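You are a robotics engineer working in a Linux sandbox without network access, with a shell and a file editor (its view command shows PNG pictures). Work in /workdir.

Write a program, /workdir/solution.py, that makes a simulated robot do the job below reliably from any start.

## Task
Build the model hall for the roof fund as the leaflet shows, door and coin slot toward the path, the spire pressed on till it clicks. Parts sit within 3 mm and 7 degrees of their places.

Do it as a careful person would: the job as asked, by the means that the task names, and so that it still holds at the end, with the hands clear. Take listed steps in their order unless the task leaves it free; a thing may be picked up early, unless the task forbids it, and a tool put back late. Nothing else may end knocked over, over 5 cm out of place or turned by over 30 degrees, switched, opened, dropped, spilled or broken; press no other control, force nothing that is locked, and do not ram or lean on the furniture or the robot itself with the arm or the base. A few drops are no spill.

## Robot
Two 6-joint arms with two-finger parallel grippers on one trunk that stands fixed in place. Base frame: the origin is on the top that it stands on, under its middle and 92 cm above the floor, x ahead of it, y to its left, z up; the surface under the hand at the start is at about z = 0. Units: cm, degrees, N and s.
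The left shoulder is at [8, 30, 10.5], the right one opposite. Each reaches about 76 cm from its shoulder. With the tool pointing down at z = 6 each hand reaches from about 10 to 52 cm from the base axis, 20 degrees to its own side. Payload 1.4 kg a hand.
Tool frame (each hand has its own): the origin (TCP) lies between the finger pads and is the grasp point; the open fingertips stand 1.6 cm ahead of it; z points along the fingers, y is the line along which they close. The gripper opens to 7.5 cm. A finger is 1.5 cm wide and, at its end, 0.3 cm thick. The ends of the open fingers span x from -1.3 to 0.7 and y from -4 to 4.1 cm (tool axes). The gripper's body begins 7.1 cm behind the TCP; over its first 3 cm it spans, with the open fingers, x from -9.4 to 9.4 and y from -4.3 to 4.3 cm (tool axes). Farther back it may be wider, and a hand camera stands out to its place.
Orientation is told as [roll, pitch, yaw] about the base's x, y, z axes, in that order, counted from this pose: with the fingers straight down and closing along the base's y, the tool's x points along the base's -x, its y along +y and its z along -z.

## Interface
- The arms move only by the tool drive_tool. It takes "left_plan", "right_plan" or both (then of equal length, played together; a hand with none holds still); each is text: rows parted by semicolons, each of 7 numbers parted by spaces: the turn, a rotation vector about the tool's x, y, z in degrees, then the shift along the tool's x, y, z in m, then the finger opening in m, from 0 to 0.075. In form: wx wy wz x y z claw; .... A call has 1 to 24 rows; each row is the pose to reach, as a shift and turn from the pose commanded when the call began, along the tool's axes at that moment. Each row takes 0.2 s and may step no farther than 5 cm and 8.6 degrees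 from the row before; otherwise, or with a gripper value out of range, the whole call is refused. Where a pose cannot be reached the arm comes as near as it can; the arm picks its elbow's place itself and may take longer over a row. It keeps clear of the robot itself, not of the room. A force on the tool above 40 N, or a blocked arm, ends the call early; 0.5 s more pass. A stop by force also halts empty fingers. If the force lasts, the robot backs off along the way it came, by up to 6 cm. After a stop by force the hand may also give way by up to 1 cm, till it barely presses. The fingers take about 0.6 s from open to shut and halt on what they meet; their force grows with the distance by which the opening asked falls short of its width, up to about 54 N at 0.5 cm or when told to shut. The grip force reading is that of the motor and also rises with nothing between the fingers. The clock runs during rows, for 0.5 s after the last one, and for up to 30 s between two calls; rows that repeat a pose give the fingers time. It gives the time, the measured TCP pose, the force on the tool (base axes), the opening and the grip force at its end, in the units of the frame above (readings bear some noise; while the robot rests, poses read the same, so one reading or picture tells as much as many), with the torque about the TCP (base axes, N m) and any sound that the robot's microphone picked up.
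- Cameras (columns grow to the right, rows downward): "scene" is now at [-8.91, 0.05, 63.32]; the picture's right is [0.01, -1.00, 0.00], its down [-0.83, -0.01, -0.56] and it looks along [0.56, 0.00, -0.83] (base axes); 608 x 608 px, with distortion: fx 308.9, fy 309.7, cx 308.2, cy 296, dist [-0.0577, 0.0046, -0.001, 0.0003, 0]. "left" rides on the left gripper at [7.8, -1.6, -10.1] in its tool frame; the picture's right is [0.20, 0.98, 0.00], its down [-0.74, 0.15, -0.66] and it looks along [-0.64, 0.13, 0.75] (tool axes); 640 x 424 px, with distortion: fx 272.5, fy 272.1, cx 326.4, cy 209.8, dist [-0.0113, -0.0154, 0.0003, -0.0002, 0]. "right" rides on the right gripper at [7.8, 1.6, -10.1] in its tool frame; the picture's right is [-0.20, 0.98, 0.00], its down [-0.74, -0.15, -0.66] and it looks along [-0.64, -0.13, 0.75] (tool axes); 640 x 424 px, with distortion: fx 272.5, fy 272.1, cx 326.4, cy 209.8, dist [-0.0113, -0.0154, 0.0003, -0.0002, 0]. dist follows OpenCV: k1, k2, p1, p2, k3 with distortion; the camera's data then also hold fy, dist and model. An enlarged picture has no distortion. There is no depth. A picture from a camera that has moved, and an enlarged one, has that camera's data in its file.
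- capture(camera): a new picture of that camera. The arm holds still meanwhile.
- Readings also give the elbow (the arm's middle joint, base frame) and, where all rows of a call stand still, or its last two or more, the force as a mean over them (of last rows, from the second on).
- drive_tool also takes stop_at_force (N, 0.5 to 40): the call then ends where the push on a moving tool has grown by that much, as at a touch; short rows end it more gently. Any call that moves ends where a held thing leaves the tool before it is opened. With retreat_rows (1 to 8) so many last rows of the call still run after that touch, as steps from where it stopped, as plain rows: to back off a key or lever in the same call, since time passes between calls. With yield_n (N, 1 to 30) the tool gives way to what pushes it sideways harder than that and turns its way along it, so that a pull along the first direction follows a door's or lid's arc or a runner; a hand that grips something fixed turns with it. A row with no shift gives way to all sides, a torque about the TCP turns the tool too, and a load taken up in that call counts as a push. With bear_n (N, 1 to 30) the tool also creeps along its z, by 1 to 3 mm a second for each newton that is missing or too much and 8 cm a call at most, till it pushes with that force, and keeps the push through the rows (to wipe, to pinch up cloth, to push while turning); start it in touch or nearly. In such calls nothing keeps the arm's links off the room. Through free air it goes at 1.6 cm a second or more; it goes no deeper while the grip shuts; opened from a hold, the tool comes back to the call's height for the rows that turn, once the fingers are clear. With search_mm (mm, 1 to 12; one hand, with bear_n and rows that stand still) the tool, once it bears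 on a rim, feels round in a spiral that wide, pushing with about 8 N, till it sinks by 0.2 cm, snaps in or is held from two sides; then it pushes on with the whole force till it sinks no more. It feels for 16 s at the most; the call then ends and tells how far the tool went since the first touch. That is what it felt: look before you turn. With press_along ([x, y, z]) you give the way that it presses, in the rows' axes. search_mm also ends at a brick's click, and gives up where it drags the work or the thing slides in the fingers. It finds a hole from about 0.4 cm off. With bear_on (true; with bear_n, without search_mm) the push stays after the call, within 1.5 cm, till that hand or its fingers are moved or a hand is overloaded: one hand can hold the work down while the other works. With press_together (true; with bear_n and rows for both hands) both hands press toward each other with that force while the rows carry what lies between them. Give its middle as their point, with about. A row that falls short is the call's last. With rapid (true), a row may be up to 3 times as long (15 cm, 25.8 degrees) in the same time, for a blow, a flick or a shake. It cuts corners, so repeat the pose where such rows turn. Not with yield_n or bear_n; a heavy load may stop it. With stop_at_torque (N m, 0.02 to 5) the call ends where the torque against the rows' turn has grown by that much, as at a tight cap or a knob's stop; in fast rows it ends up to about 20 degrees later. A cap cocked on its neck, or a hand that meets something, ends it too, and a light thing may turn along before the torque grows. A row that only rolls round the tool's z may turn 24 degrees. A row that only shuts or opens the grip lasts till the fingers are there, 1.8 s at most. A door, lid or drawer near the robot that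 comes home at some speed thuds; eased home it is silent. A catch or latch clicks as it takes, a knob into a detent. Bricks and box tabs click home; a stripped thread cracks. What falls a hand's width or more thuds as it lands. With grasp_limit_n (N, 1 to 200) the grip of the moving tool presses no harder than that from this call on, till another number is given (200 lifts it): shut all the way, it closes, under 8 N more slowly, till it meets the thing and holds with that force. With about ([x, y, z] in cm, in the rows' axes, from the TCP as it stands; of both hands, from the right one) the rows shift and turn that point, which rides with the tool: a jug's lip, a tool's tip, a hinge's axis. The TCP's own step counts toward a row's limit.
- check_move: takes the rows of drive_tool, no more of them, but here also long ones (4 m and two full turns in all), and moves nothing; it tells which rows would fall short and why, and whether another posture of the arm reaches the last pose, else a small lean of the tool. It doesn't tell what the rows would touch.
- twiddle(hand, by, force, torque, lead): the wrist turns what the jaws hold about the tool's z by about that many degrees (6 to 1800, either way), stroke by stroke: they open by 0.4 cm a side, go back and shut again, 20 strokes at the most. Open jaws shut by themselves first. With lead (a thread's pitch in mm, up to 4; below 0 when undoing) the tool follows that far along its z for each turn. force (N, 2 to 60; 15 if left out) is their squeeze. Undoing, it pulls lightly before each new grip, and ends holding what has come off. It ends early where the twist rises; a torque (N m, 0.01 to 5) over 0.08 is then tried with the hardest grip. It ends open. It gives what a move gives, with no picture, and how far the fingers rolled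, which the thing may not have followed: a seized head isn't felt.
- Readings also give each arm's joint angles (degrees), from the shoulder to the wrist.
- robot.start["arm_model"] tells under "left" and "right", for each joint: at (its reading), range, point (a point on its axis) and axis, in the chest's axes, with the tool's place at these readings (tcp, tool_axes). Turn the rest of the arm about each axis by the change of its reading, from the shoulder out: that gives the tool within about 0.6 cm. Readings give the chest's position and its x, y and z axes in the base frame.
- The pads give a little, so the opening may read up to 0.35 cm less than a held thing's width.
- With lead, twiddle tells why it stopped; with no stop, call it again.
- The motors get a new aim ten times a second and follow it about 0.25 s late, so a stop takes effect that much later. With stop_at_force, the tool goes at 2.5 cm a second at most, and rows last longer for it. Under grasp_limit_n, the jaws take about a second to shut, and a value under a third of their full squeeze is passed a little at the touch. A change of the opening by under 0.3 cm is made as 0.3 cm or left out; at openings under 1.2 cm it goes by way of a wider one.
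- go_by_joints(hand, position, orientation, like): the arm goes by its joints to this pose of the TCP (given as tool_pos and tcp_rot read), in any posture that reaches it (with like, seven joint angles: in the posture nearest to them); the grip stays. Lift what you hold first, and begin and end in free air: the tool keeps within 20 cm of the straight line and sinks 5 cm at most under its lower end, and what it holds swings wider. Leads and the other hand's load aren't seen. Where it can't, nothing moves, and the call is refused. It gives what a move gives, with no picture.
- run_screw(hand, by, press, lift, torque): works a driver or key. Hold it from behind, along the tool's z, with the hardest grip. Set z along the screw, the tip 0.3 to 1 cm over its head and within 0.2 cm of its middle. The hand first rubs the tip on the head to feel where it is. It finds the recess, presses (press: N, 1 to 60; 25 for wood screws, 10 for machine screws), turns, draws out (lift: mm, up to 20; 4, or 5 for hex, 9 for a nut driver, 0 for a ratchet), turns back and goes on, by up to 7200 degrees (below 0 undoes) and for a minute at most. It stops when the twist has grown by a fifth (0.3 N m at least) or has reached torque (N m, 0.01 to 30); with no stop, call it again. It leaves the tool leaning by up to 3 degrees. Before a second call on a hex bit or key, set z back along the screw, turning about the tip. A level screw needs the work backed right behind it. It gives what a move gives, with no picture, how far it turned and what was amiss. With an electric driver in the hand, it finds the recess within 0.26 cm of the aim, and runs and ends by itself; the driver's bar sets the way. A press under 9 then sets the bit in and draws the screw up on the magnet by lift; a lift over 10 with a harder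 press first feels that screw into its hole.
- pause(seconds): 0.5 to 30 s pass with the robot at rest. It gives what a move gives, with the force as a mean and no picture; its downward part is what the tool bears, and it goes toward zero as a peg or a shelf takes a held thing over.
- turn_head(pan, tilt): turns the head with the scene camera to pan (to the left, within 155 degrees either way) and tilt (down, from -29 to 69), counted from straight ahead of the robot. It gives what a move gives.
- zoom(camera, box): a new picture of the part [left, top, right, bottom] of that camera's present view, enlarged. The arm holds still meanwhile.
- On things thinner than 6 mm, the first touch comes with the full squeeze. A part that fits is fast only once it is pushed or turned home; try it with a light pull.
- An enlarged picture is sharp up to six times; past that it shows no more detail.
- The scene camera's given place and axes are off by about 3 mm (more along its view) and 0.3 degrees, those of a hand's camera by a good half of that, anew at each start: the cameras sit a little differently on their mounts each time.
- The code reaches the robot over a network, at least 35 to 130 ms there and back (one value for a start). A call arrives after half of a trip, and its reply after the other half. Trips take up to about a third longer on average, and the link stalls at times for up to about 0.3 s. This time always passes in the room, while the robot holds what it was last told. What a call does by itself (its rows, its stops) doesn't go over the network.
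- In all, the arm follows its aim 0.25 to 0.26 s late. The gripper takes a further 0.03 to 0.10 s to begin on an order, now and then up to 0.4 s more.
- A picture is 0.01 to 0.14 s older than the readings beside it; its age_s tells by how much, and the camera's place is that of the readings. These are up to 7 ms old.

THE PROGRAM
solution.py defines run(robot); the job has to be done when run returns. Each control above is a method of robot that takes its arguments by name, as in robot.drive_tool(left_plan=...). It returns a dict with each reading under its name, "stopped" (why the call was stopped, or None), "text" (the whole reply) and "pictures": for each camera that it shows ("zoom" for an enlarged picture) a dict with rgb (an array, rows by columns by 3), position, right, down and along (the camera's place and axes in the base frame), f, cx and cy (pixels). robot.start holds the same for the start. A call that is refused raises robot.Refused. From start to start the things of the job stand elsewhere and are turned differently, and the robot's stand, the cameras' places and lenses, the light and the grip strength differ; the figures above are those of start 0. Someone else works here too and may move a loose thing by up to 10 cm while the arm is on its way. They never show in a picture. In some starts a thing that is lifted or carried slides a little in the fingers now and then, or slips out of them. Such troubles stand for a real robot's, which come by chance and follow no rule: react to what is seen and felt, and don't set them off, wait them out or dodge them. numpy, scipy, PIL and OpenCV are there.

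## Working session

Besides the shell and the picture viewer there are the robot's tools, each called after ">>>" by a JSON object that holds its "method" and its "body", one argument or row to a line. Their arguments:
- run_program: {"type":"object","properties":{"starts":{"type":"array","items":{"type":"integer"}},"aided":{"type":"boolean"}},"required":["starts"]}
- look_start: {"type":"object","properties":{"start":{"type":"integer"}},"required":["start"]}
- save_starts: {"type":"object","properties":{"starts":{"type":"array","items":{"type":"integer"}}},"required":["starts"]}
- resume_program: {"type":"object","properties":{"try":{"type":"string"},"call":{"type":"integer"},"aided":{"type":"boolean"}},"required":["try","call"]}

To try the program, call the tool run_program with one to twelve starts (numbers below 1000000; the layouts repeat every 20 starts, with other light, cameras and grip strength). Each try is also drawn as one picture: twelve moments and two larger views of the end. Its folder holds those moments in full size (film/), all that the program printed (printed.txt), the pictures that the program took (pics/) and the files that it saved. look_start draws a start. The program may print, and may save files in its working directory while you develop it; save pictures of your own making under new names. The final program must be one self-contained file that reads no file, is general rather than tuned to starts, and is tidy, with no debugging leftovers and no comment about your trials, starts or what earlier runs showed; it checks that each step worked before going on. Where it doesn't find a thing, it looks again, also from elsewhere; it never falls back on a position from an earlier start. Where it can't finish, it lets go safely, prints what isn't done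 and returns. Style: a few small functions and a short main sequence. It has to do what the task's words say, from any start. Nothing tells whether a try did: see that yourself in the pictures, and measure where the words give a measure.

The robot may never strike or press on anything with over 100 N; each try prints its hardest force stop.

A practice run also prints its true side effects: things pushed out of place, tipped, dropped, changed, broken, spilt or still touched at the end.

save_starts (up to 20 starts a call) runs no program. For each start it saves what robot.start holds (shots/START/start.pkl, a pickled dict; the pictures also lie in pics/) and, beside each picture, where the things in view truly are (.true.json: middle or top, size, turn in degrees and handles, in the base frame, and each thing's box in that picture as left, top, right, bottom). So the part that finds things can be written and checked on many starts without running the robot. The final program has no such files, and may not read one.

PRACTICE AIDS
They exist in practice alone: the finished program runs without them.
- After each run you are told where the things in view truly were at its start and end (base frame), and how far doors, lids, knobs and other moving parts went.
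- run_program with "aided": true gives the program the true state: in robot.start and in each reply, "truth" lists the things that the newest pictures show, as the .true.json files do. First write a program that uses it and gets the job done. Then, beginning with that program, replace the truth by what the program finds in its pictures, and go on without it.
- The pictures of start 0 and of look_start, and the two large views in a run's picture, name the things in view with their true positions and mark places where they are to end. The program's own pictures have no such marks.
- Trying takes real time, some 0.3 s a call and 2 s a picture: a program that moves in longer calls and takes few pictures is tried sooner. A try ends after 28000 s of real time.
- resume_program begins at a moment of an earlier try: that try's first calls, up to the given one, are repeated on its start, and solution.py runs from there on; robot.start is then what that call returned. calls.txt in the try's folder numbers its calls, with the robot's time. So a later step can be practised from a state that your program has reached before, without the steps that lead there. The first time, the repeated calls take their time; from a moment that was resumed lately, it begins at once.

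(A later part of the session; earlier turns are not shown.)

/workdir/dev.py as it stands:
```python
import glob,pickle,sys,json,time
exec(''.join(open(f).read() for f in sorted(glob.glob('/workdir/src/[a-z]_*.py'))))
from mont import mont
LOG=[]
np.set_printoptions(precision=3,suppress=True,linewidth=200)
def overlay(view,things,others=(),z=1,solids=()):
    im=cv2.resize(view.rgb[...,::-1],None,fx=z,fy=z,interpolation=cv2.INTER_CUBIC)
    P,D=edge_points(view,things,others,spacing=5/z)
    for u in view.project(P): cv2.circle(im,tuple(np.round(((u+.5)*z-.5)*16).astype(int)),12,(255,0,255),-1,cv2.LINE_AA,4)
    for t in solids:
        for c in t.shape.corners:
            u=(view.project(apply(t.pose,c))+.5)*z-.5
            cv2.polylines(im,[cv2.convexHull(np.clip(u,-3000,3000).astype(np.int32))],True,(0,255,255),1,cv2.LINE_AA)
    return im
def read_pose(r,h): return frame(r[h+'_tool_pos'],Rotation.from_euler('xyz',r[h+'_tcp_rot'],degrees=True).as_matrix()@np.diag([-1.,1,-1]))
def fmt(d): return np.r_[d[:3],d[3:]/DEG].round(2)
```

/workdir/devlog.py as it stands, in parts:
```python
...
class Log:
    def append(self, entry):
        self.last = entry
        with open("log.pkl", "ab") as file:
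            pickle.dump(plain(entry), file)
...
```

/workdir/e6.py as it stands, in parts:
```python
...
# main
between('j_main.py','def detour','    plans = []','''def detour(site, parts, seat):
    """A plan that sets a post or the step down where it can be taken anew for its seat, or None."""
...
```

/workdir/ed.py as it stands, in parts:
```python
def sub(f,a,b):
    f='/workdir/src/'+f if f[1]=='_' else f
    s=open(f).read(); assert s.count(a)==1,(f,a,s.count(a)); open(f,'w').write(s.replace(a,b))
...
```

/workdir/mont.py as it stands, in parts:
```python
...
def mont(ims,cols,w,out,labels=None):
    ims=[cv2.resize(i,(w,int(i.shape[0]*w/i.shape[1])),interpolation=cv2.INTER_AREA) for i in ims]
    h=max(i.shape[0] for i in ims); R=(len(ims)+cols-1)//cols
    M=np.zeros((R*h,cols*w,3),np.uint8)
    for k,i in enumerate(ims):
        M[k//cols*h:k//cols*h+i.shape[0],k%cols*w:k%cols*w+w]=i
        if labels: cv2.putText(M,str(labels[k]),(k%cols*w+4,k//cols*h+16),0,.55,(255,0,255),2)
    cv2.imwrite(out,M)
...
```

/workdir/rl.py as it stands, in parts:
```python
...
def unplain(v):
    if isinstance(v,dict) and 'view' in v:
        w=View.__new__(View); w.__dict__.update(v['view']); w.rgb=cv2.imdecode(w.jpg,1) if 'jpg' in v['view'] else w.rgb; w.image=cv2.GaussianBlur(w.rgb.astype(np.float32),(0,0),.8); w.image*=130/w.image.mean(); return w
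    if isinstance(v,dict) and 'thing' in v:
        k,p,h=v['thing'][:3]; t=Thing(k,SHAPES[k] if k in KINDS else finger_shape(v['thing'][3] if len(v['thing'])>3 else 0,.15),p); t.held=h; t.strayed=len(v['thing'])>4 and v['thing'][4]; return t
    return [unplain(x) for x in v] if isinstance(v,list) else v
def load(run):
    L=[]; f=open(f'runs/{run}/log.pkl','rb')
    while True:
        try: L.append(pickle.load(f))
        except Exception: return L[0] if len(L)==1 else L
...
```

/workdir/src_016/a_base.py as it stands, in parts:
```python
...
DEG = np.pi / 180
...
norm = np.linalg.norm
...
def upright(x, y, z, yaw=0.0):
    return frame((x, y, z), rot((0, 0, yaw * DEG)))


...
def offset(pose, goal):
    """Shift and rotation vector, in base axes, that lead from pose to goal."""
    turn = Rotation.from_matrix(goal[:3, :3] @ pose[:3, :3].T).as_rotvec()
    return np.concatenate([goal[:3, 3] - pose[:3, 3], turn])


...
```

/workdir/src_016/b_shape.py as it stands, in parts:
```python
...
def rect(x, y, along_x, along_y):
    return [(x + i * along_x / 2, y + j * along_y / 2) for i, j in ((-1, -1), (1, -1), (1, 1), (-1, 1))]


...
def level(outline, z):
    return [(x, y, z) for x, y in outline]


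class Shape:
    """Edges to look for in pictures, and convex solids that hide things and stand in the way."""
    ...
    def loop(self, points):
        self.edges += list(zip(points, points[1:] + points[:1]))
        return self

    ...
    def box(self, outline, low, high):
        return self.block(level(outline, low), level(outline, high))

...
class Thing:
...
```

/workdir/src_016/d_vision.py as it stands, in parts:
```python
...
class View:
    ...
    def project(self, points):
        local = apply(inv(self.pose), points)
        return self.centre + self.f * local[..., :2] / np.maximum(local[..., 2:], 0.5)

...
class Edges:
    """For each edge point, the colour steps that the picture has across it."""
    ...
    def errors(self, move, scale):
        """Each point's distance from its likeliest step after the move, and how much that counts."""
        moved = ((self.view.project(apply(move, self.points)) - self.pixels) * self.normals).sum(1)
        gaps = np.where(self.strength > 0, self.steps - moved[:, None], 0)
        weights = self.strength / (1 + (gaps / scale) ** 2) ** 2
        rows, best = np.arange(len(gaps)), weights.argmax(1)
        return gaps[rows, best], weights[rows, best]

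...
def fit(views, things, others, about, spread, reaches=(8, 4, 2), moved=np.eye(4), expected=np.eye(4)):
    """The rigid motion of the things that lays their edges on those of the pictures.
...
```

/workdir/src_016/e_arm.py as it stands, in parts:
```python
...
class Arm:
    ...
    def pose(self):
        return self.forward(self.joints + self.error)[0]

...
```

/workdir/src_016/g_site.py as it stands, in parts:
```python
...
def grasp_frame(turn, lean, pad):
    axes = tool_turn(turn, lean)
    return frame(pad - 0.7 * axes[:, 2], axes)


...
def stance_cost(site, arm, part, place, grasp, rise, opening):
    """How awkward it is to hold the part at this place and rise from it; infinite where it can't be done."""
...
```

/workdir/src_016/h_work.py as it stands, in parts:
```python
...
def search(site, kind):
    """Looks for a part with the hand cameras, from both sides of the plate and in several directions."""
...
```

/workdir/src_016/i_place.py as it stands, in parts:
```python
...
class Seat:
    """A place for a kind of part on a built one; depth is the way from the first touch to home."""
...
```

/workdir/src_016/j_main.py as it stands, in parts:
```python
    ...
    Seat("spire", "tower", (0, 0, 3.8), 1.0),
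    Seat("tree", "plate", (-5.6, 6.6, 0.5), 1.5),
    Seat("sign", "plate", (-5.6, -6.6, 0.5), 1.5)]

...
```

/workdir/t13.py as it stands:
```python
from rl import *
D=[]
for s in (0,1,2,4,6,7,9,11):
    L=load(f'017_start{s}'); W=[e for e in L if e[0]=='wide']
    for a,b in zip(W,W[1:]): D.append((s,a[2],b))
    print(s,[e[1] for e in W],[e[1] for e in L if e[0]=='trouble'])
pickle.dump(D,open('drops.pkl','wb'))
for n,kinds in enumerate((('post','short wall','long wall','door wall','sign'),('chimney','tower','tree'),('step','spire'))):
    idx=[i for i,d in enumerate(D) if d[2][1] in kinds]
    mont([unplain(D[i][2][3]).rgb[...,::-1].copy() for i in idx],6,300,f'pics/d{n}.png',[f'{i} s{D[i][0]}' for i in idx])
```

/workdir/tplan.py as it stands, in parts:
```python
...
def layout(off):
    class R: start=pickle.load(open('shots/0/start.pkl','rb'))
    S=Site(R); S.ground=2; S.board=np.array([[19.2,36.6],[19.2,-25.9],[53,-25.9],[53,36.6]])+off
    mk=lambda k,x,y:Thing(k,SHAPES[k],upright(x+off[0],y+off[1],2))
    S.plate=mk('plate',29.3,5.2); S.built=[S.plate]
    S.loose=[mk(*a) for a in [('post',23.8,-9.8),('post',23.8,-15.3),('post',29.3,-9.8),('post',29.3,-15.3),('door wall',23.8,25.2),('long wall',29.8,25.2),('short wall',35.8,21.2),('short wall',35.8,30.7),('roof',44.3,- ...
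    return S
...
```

View /workdir/pics/d0.png

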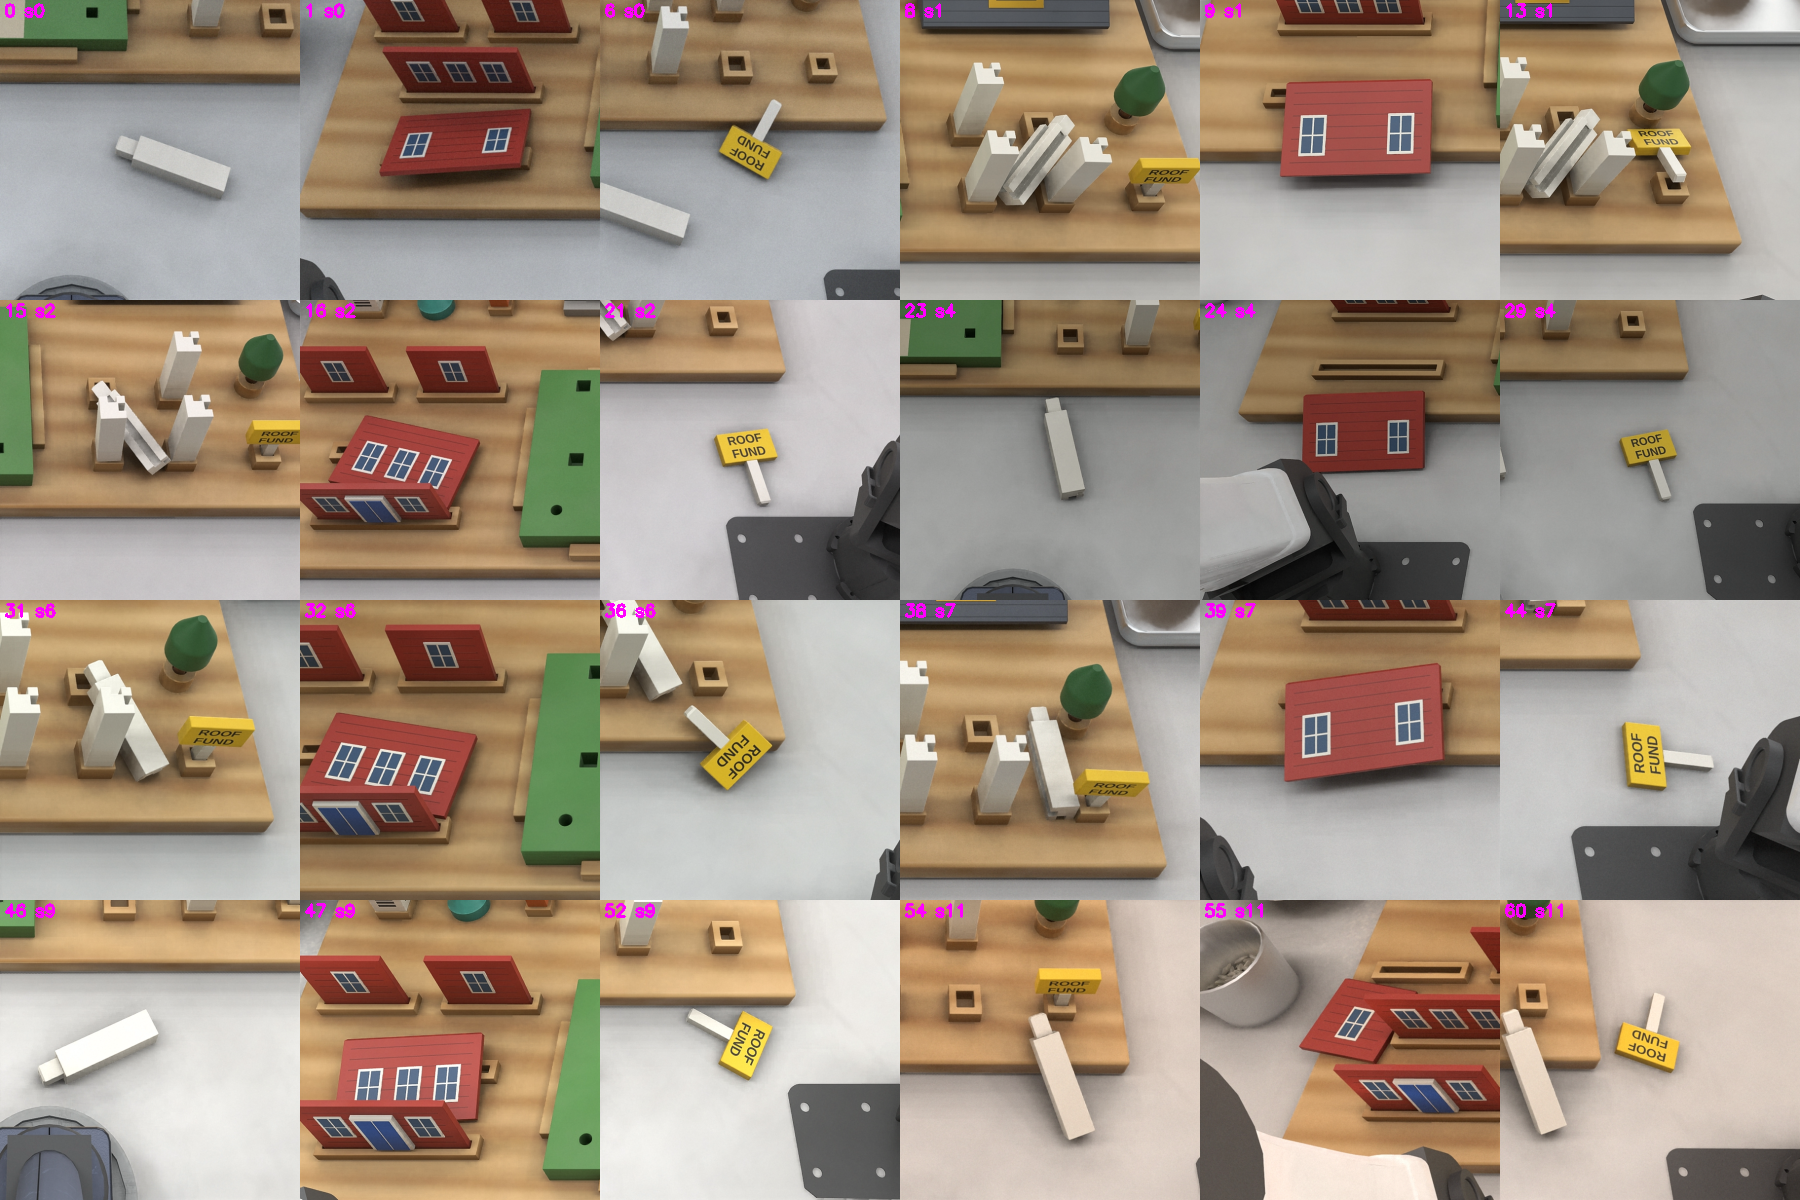

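View /workdir/pics/d1.png

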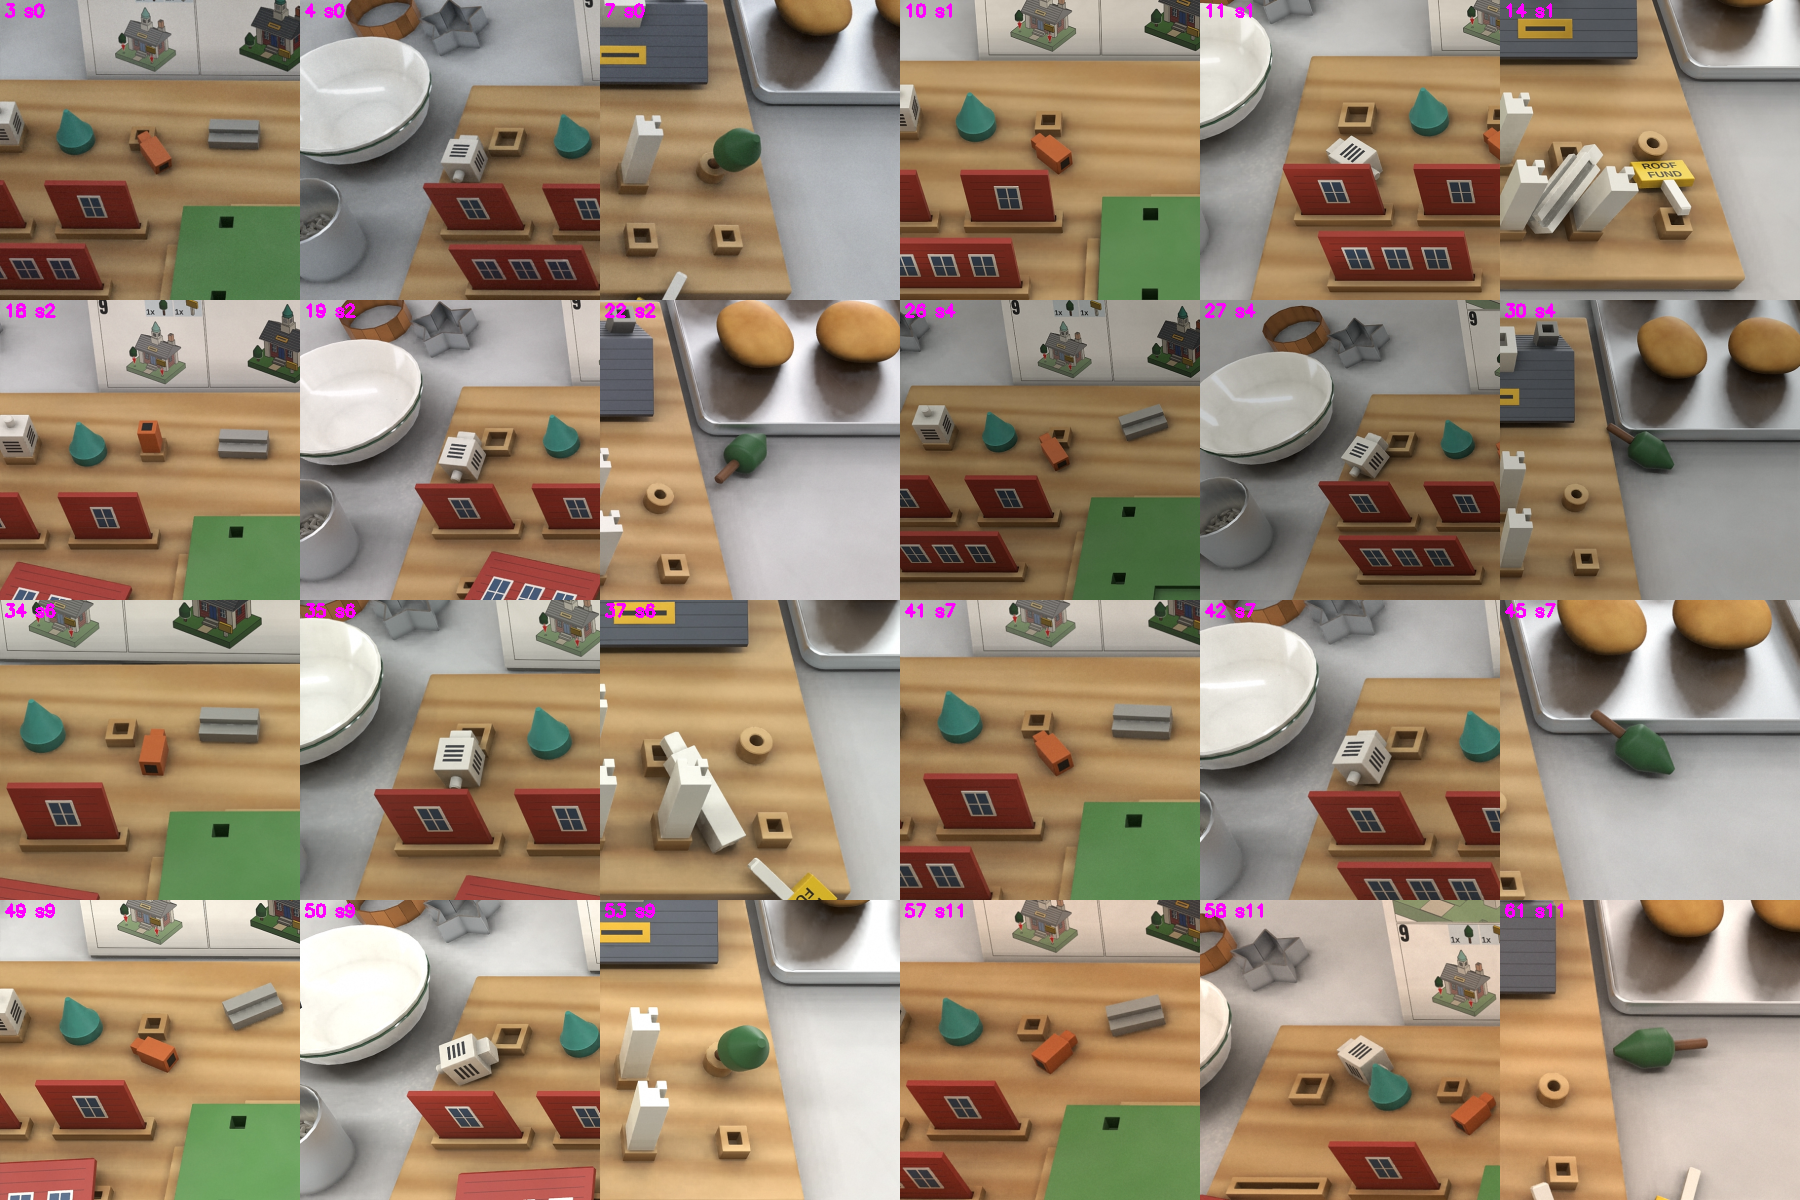

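```bash
cd /workdir && python3 - <<'E'
from ed import *
sub('j_main.py','''    Seat("tree", "plate", (-5.6, 6.6, 0.5), 1.5),
    Seat("sign", "plate", (-5.6, -6.6, 0.5), 1.5)]''','''    Seat("sign", "plate", (-5.6, -6.6, 0.5), 1.5),
    Seat("tree", "plate", (-5.6, 6.6, 0.5), 1.5)]''')
E
nproc; (timeout 550 python3 tplan.py "[(0,-10)]" > o1.txt 2>&1 &) ; python3 - <<'E'
from rl import *
for run in ('016_start43','016_start33','015_start31','015_start23'):
    L=load(run)
    for i,e in enumerate(L):
        if e[0]=='drive' and e[6]:
            print(run,i,e[6],e[7][:400].replace('\n',' | '))
E
grep -l "left the tool" runs/*/printed.txt runs/*/calls.txt
```

```text
2
016_start43 146 stopped in row 4 (right hand): the held thing left the tool; the commanded pose is now the measured one t: 153.7 | left_tool_pos: [37.89, 44.89, 24.93] | left_tcp_rot: [1.0, -53.6, 24.2] | left_contact_force: [-0.9, 0.2, -0.3] | left_torque: [0.01, 0.09, -0.01] | left_width: 7.5 | left_grip_force: 0.1 | left_joint angles: [-24.8, -17.1, 0.0, 104.8, 38.7, 90.5, -0.4] | left_elbow: [0.8, 27.6, 35.7] | right_tool_pos: [23.14, -20.56, 17.24] | right_tcp_rot: [-20.8, -22.9, 98.3] | right_contact_force: [-0.6, 1.7, 1.0] | right_
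016_start33 919 stopped in row 4 (right hand): the held thing left the tool; the commanded pose is now the measured one t: 874.5 | left_tool_pos: [37.82, 44.74, 24.48] | left_tcp_rot: [-0.3, -53.2, 26.0] | left_contact_force: [0.6, -0.6, -0.9] | left_torque: [0.0, 0.0, 0.01] | left_width: 5.4 | left_grip_force: 0.0 | left_joint angles: [-24.6, -17.3, 0.0, 105.7, 38.5, 90.9, 0.8] | left_elbow: [0.69, 27.62, 35.69] | right_tool_pos: [42.83, -15.65, 19.39] | right_tcp_rot: [9.2, -40.7, -6.0] | right_contact_force: [-0.1, -0.6, -0.2] | right_
runs/016_start33/printed.txt
runs/016_start43/printed.txt
```

```bash
cd /workdir && python3 rl.py 016_start43 136 152; python3 rl.py 016_start33 910 926; grep -h "thud" -l runs/01[2-6]*/calls.txt runs/01[2-6]*/printed.txt; python3 - <<'E'
from rl import *
import glob
for run in sorted(glob.glob('runs/01[456]*')):
    try: L=load(run[5:])
    except Exception as e: continue
    if not isinstance(L,list): continue
    out=[]
    for i,e in enumerate(L):
        if e[0]=='drive' and len(e)>7 and 'heard' in e[7]:
            h=re.search(r'heard:(.*)',e[7]).group(1)[:40]
            if 'snap' not in h: out.append((i,h))
        if e[0]=='refit' and e[1].startswith('held') and e[3]>.6 and (norm(e[4][:3])>.5 or norm(e[4][3:])>4*DEG):
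            if not out or out[-1][1]!=e[1]: out.append((i,e[1],fmt(e[4]).tolist()))
    print(run,out)
E
```

```text
136 drive r 11 q [ 29.8 -17.1 127.2  61.5  77.4 -61.5] q-c [-0.23  0.57 -0.02  0.29  0.31 -0.15] w 3.43 F [ 1.5 -0.6 -0.4] 
137 located 0.924 [-0.06  0.04  0.   -0.09 -0.07 -0.11] [0.13 0.13 0.12 0.4  0.4  0.37]
138 look f=272 found 0.92 err [-0.08  0.01  0.02 -0.05  0.07  0.03]
139   refit post 0.86 [-0.01 -0.01  0.   -0.01  0.02  0.36]
140 grasp miss [-0.16  0.09  0.1   0.17 -0.61 -0.51]
141 drive r 4 q [ 29.8 -17.1 127.2  61.6  77.4 -61.5] q-c [-0.22  0.53 -0.02  0.37  0.3  -0.14] w 1.74 F [ 2.9 -0.4  0. ] 
142 drive r 12 q [ 29.7 -17.9 122.1  67.2  77.4 -61.6] q-c [-0.1  -0.24  0.59 -0.16 -0.01 -0.07] w 1.74 F [-1.5 -1.6 -2.2] 
143 located 0.903 [-0.    0.02 -0.03 -0.05  0.06 -0.07] [0.12 0.12 0.12 0.39 0.39 0.37]
144 look f=272 found 0.90 err [-0.07 -0.04  0.09 -0.13  0.01  0.02]
145   refit held post 0.83 [-0.04 -0.02  0.02  0.09  0.19 -0.01]
146 drive r 4 q [ 29.7 -37.3 121.9  67.1  77.9 -61.4] q-c [ 0.01 -0.1  -0.25 -0.06  0.5   0.23] w 0.0 F [-0.6  1.7  1. ] stopped in row 4 (right hand): the held thing left the tool; the commanded pose is now the measured one
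147 trouble held: stopped in row 4 (right hand): the held thing left the tool; the commanded pose is now the measured one
148 drive r 4 q [ 29.7 -37.3 121.8  67.1  77.9 -61.3] q-c [ 0.02 -0.   -0.01 -0.    0.01  0.06] w 0.0 F [ 0.4  0.  -0.6] 
149 trouble stopped in row 4 (right hand): the held thing left the tool; the commanded pose is now the measured one
150 drive r 4 q [ 29.7 -37.2 121.8  67.1  77.9 -61.3] q-c [ 0.04  0.   -0.02 -0.    0.    0.02] w 0.99 F [-0.4  1.5  0. ] 
151 drive r 10 q [ 29.5 -35.4 116.8  70.6  77.9 -61.4] q-c [-0.15  0.43  0.56 -0.37 -0.01 -0.06] w 0.99 F [ 0.1  3.1 -0.6] 
910 located 0.973 [ 0.06 -0.11  0.07  0.39  0.06 -0.18] [0.13 0.13 0.13 0.39 0.39 0.37]
911 look f=272 found 0.97 err [-0.03 -0.08 -0.05 -0.05 -0.35  0.13]
912   refit roof 0.97 [ 0.   -0.   -0.   -0.06  0.   -0.04]
913 grasp miss [ 0.01 -0.07  0.    0.16  0.03  0.01]
914 drive r 4 q [ 23.2  14.3  98.5  39.5 100.   22. ] q-c [ 0.08 -0.98  0.27 -0.05  0.08 -0.01] w 3.38 F [-3.2 -1.7  1.1] 
915 drive r 9 q [ 23.2  14.3  96.4  43.2 100.   22. ] q-c [-0.01  0.49  0.98  0.36  0.01 -0.03] w 3.38 F [-3.4 -1.3 -3.9] 
916 located 0.0 [-0.  0. -0. -0. -0.  0.] [0.13 0.13 0.13 0.39 0.39 0.37]
917 look f=272 found 0.00 err [0. 0. 0. 0. 0. 0.]
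918   refit held roof 0.97 [ 0.    0.   -0.01 -0.02  0.01  0.02]
919 drive r 4 q [ 23.1  -0.1  96.   43.5 100.   22. ] q-c [-0.06  0.97 -0.39  0.27 -0.01  0.03] w 0.0 F [-0.1 -0.6 -0.2] stopped in row 4 (right hand): the held thing left the tool; the commanded pose is now the measured one
920 trouble held: stopped in row 4 (right hand): the held thing left the tool; the commanded pose is now the measured one
921 drive r 4 q [ 23.1  -0.1  96.   43.5 100.   22. ] q-c [0. 0. 0. 0. 0. 0.] w 0.0 F [ 0.7  0.8 -0.7] 
922 trouble stopped in row 4 (right hand): the held thing left the tool; the commanded pose is now the measured one
923 drive r 4 q [ 23.1  -0.1  96.   43.5 100.   22. ] q-c [-0.01 -0.    0.    0.    0.   -0.01] w 1.0 F [-1.4 -0.1 -0.4] 
924 drive r 10 q [ 23.1   0.6  91.1  47.8 100.   22. ] q-c [-0.01  0.02  0.7  -0.32  0.02  0.01] w 1.0 F [-0.6 -0.8 -1.5] 
925 drive r 2 q [23.   0.5 91.1 47.9 99.9 22. ] q-c [-0.07  1.25 -0.04  0.06 -0.06  0.01] w 1.0 F [ 3.7  1.  -0.2] 
runs/014_start2 [(1785, 'held tree', [0.12, -0.22, -0.04, 0.04, -4.42, 0.02])]
runs/014_start4 []
runs/014_start9 [(1400, 'held tree', [0.18, 0.12, -0.09, -0.06, -5.67, -0.0])]
runs/015_start1 [(954, 'held chimney', [-0.46, 0.02, -0.25, 0.02, -1.09, 0.0]), (1259, 'held tree', [0.04, 0.02, 0.01, 0.12, -6.03, -0.02])]
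runs/015_start23 [(813, 'held door wall', [0.67, 0.1, 0.42, 0.25, -2.16, -0.57])]
runs/015_start26 []
runs/015_start27 [(1575, 'held sign', [0.44, -0.04, 0.75, -0.29, -0.14, 0.08])]
runs/015_start28 [(923, 'held step', [-0.12, 0.16, 0.61, -0.33, 0.98, -0.15])]
runs/015_start29 [(514, 'held short wall', [0.28, 0.1, 0.5, 0.14, -1.87, 0.02])]
runs/015_start30 []
runs/015_start31 [(376, 'held short wall', [0.51, 0.11, -0.07, 0.55, 2.2, 0.04]), (713, 'held door wall', [-0.87, 0.05, -0.51, 0.51, 5.08, -0.15])]
runs/015_start32 []
runs/015_start4 [(1474, 'held tree', [-0.16, 0.09, -0.34, -0.79, -6.17, 0.11])]
runs/016_start33 [(919, ' thud')]
runs/016_start34 [(932, 'held step', [-0.05, 0.01, -0.38, 0.46, 8.9, -0.14])]
runs/016_start35 []
runs/016_start36 []
runs/016_start41 [(485, 'held short wall', [0.26, -0.01, 0.44, -0.17, -0.17, 0.02])]
runs/016_start43 []
runs/016_start44 [(1435, 'held tree', [0.32, -0.0, 0.57, -0.23, 0.51, 0.04])]
runs/016_start45 [(518, 'held short wall', [-0.42, -0.01, -0.36, -0.1, -0.29, 0.08])]
runs/016_start49 [(847, 'held step', [0.4, -0.01, 0.55, 0.37, 15.78, -0.29])]
runs/016_start51 []
```

```bash
cd /workdir && cat o1.txt; python3 - <<'E'
from rl import *
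from tplan import layout
S=layout(np.array((0,0))); a=S.arms[0]
print(a.limits/DEG, a.pivots)
D=pickle.load(open('drops.pkl','rb'))
ims=[unplain(D[i][2][2]).rgb[...,::-1].copy() for i in (7,53)]
mont(ims,2,900,'pics/m.png',[7,53])
t=time.time()
p=S.loose[0]
for l in range(-24,49,4): stance_cost(S,S.arms[1],p,p.pose,grasp_frame(0,l,np.array((0,0,5.6))),4,3)
print((time.time()-t)/19)
E
```

```text
(0, -10)
   post       2.27 right lean 8 yaw -90->90 [72. 98. 99.] [ 67.  84. -53.] 2.6s
   post       2.23 right lean 16 yaw 90->-0 [ 62.  76. -61.] [ 65. 102.  46.] 2.0s
   post       1.97 right lean 12 yaw -0->90 [56. 95. 23.] [ 60.  81. -47.] 1.3s
   post       2.10 right lean 12 yaw 90->90 [ 65.  78. -77.] [ 63.  83. -35.] 0.7s
   short wall 3.58 left lean 16 yaw -90->-0 [ 60.  76. -57.] [ 65. 102.  48.] 1.1s
   short wall 6.37 right lean 40 yaw 90->0 [ 49.  69. -28.] [ 36. 118.  40.] 0.7s
   long wall  3.49 left lean 24 yaw -90->-90 [ 55.  69. -62.] [ 60.  74. -40.] 0.6s
   door wall  2.66 left lean 16 yaw -90->-90 [ 56.  78. -50.] [ 63.  81. -32.] 0.5s
   step       3.89 left lean 12 yaw -90->-90 [ 76.  80. -53.] [ 57.  85. -25.] 7.0s
   step       5.14 right lean 44 yaw -0->-0 [ 40. 131.  66.] [ 34. 129.  58.] 8.3s
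   roof       1.60 right lean 20 yaw -0->-0 [49. 93.  7.] [ 73. 104.  45.] 0.4s
   chimney    3.14 right lean 36 yaw 90->-0 [ 56.  63. -45.] [ 55. 113.  37.] 1.2s
   tower      2.87 left lean 32 yaw -0->-90 [26. 98. 12.] [ 66.  70. -37.] 1.2s
   spire      3.61 left lean 32 yaw -30->-60 [24. 84. -9.] [63. 86. -6.] 6.5s
   sign       6.12 right lean 20 yaw 90->90 [  71.   70. -102.] [ 52.  76. -45.] 0.9s
   tree       3.05 right lean 36 yaw -60->-0 [ 50. 124.  67.] [ 50. 124.  67.] 7.4s
[[-148.  173.]
 [ -88.  118.]
 [   2.  175.]
 [ -88.   88.]
 [   2.  178.]
 [-118.  118.]] [[ 6.01 30.    6.41]
 [ 8.01 29.98 10.5 ]
 [19.24 29.85 34.4 ]
 [44.43 29.57 35.59]
 [48.34 29.53 28.16]
 [44.37 29.53 24.66]]
0.008525271164743524
```

View /workdir/pics/m.png

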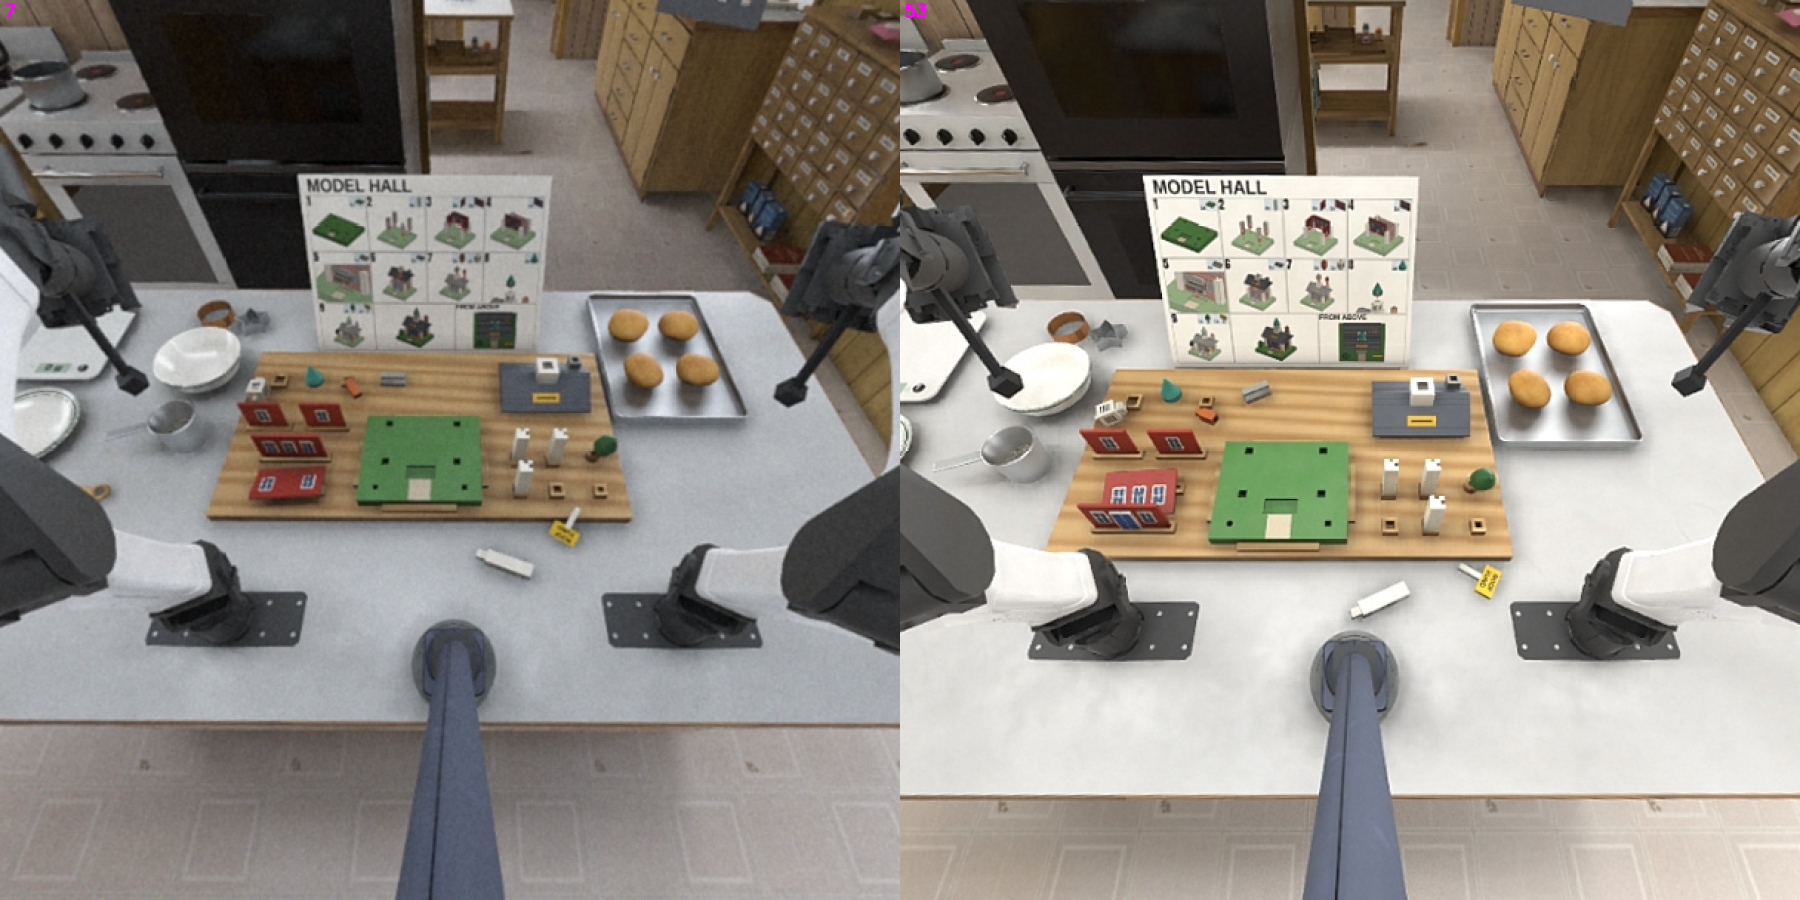

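```bash
cd /workdir && cat > t14.py <<'E'
from rl import *
from scipy.optimize import minimize
D=pickle.load(open('drops.pkl','rb'))
first={s:unplain([e for e in load(f'017_start{s}') if e[0]=='survey'][0]) for s in (0,1,2,4,6,7,9,11)}
pickle.dump({s:[(t.kind,t.pose) for t in v[2]] for s,v in first.items()},open('first.pkl','wb'))
def holder(ix,iy,wall,h):
    return Shape().box(rect(0,0,ix+2*wall,iy+2*wall),0,h).loop(level(rect(0,0,ix,iy),h))
ims=[]
for i,kind,n,dims in [(24,'door wall',0,(.6,10.2,.5,1.)),(55,'short wall',None,(.6,6.4,.5,1.)),(6,'post',None,(1.15,1.15,.5,1.2)),(6,'sign',0,(.87,.87,.5,1.4)),(4,'tower',0,(1.67,1.67,.5,.9)),(49,'chimney',0,(1.07,1.07,.5,.9))]:
    s,_,e=D[i]; e=unplain(e); v=e[3]
    c=[t for t in first[s][2] if t.kind==kind and not any(o.kind==kind and norm(o.pose[:3,3]-t.pose[:3,3])<1 for o in e[5])][0]
    P=upright(*c.pose[:3,3],np.arctan2(c.pose[1,0],c.pose[0,0])/DEG)
    best=None
    for wall in np.arange(.3,.75,.05):
      for h in np.arange(.6,1.8,.1):
        t=Thing('h',holder(dims[0],dims[1],wall,h),P)
        m,f=fit([v],[t],[],P,[.2,.2,.01,.001,.001,.02],(4,2)); t.pose=m@P
        E=Edges(v,[t],[],3); g,w=E.errors(np.eye(4),1.); sc=(w*E.trust).sum()/E.trust.sum()
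        if best is None or sc>best[0]: best=(sc,wall,h,f,t)
    print(kind,np.round(best[:4],2),fmt(offset(P,best[4].pose)),c.pose[:3,3])
    im=overlay(v,[best[4]],[],2); u=(v.project(P[:3,3])*2).astype(int); u=np.clip(u,300,915)
    ims.append(im[u[1]-300:u[1]+300,u[0]-300:u[0]+300])
mont(ims,3,600,'pics/m.png',list(range(6)))
E
python3 t14.py
```

```text
door wall [0.81 0.5  0.8  0.95] [-0.12 -0.1  -0.    0.    0.01 -0.13] [23.965 30.413  1.84 ]
short wall [0.79 0.5  0.8  0.92] [0.08 0.01 0.   0.   0.   0.19] [31.071 40.487  1.983]
post [0.63 0.5  1.4  0.92] [-0.    0.01  0.   -0.   -0.    0.12] [ 24.007 -15.174   1.712]
sign [0.69 0.5  1.4  0.94] [-0.03  0.01  0.   -0.   -0.   -0.25] [ 23.98  -21.668   1.712]
tower [0.66 0.5  1.   0.91] [ 0.01 -0.01  0.    0.   -0.   -0.12] [46.34  31.305  1.713]
chimney [0.5 0.5 1.2 0.7] [-0.18 -0.09 -0.    0.   -0.   -0.09] [40.695 24.449  2.564]
```

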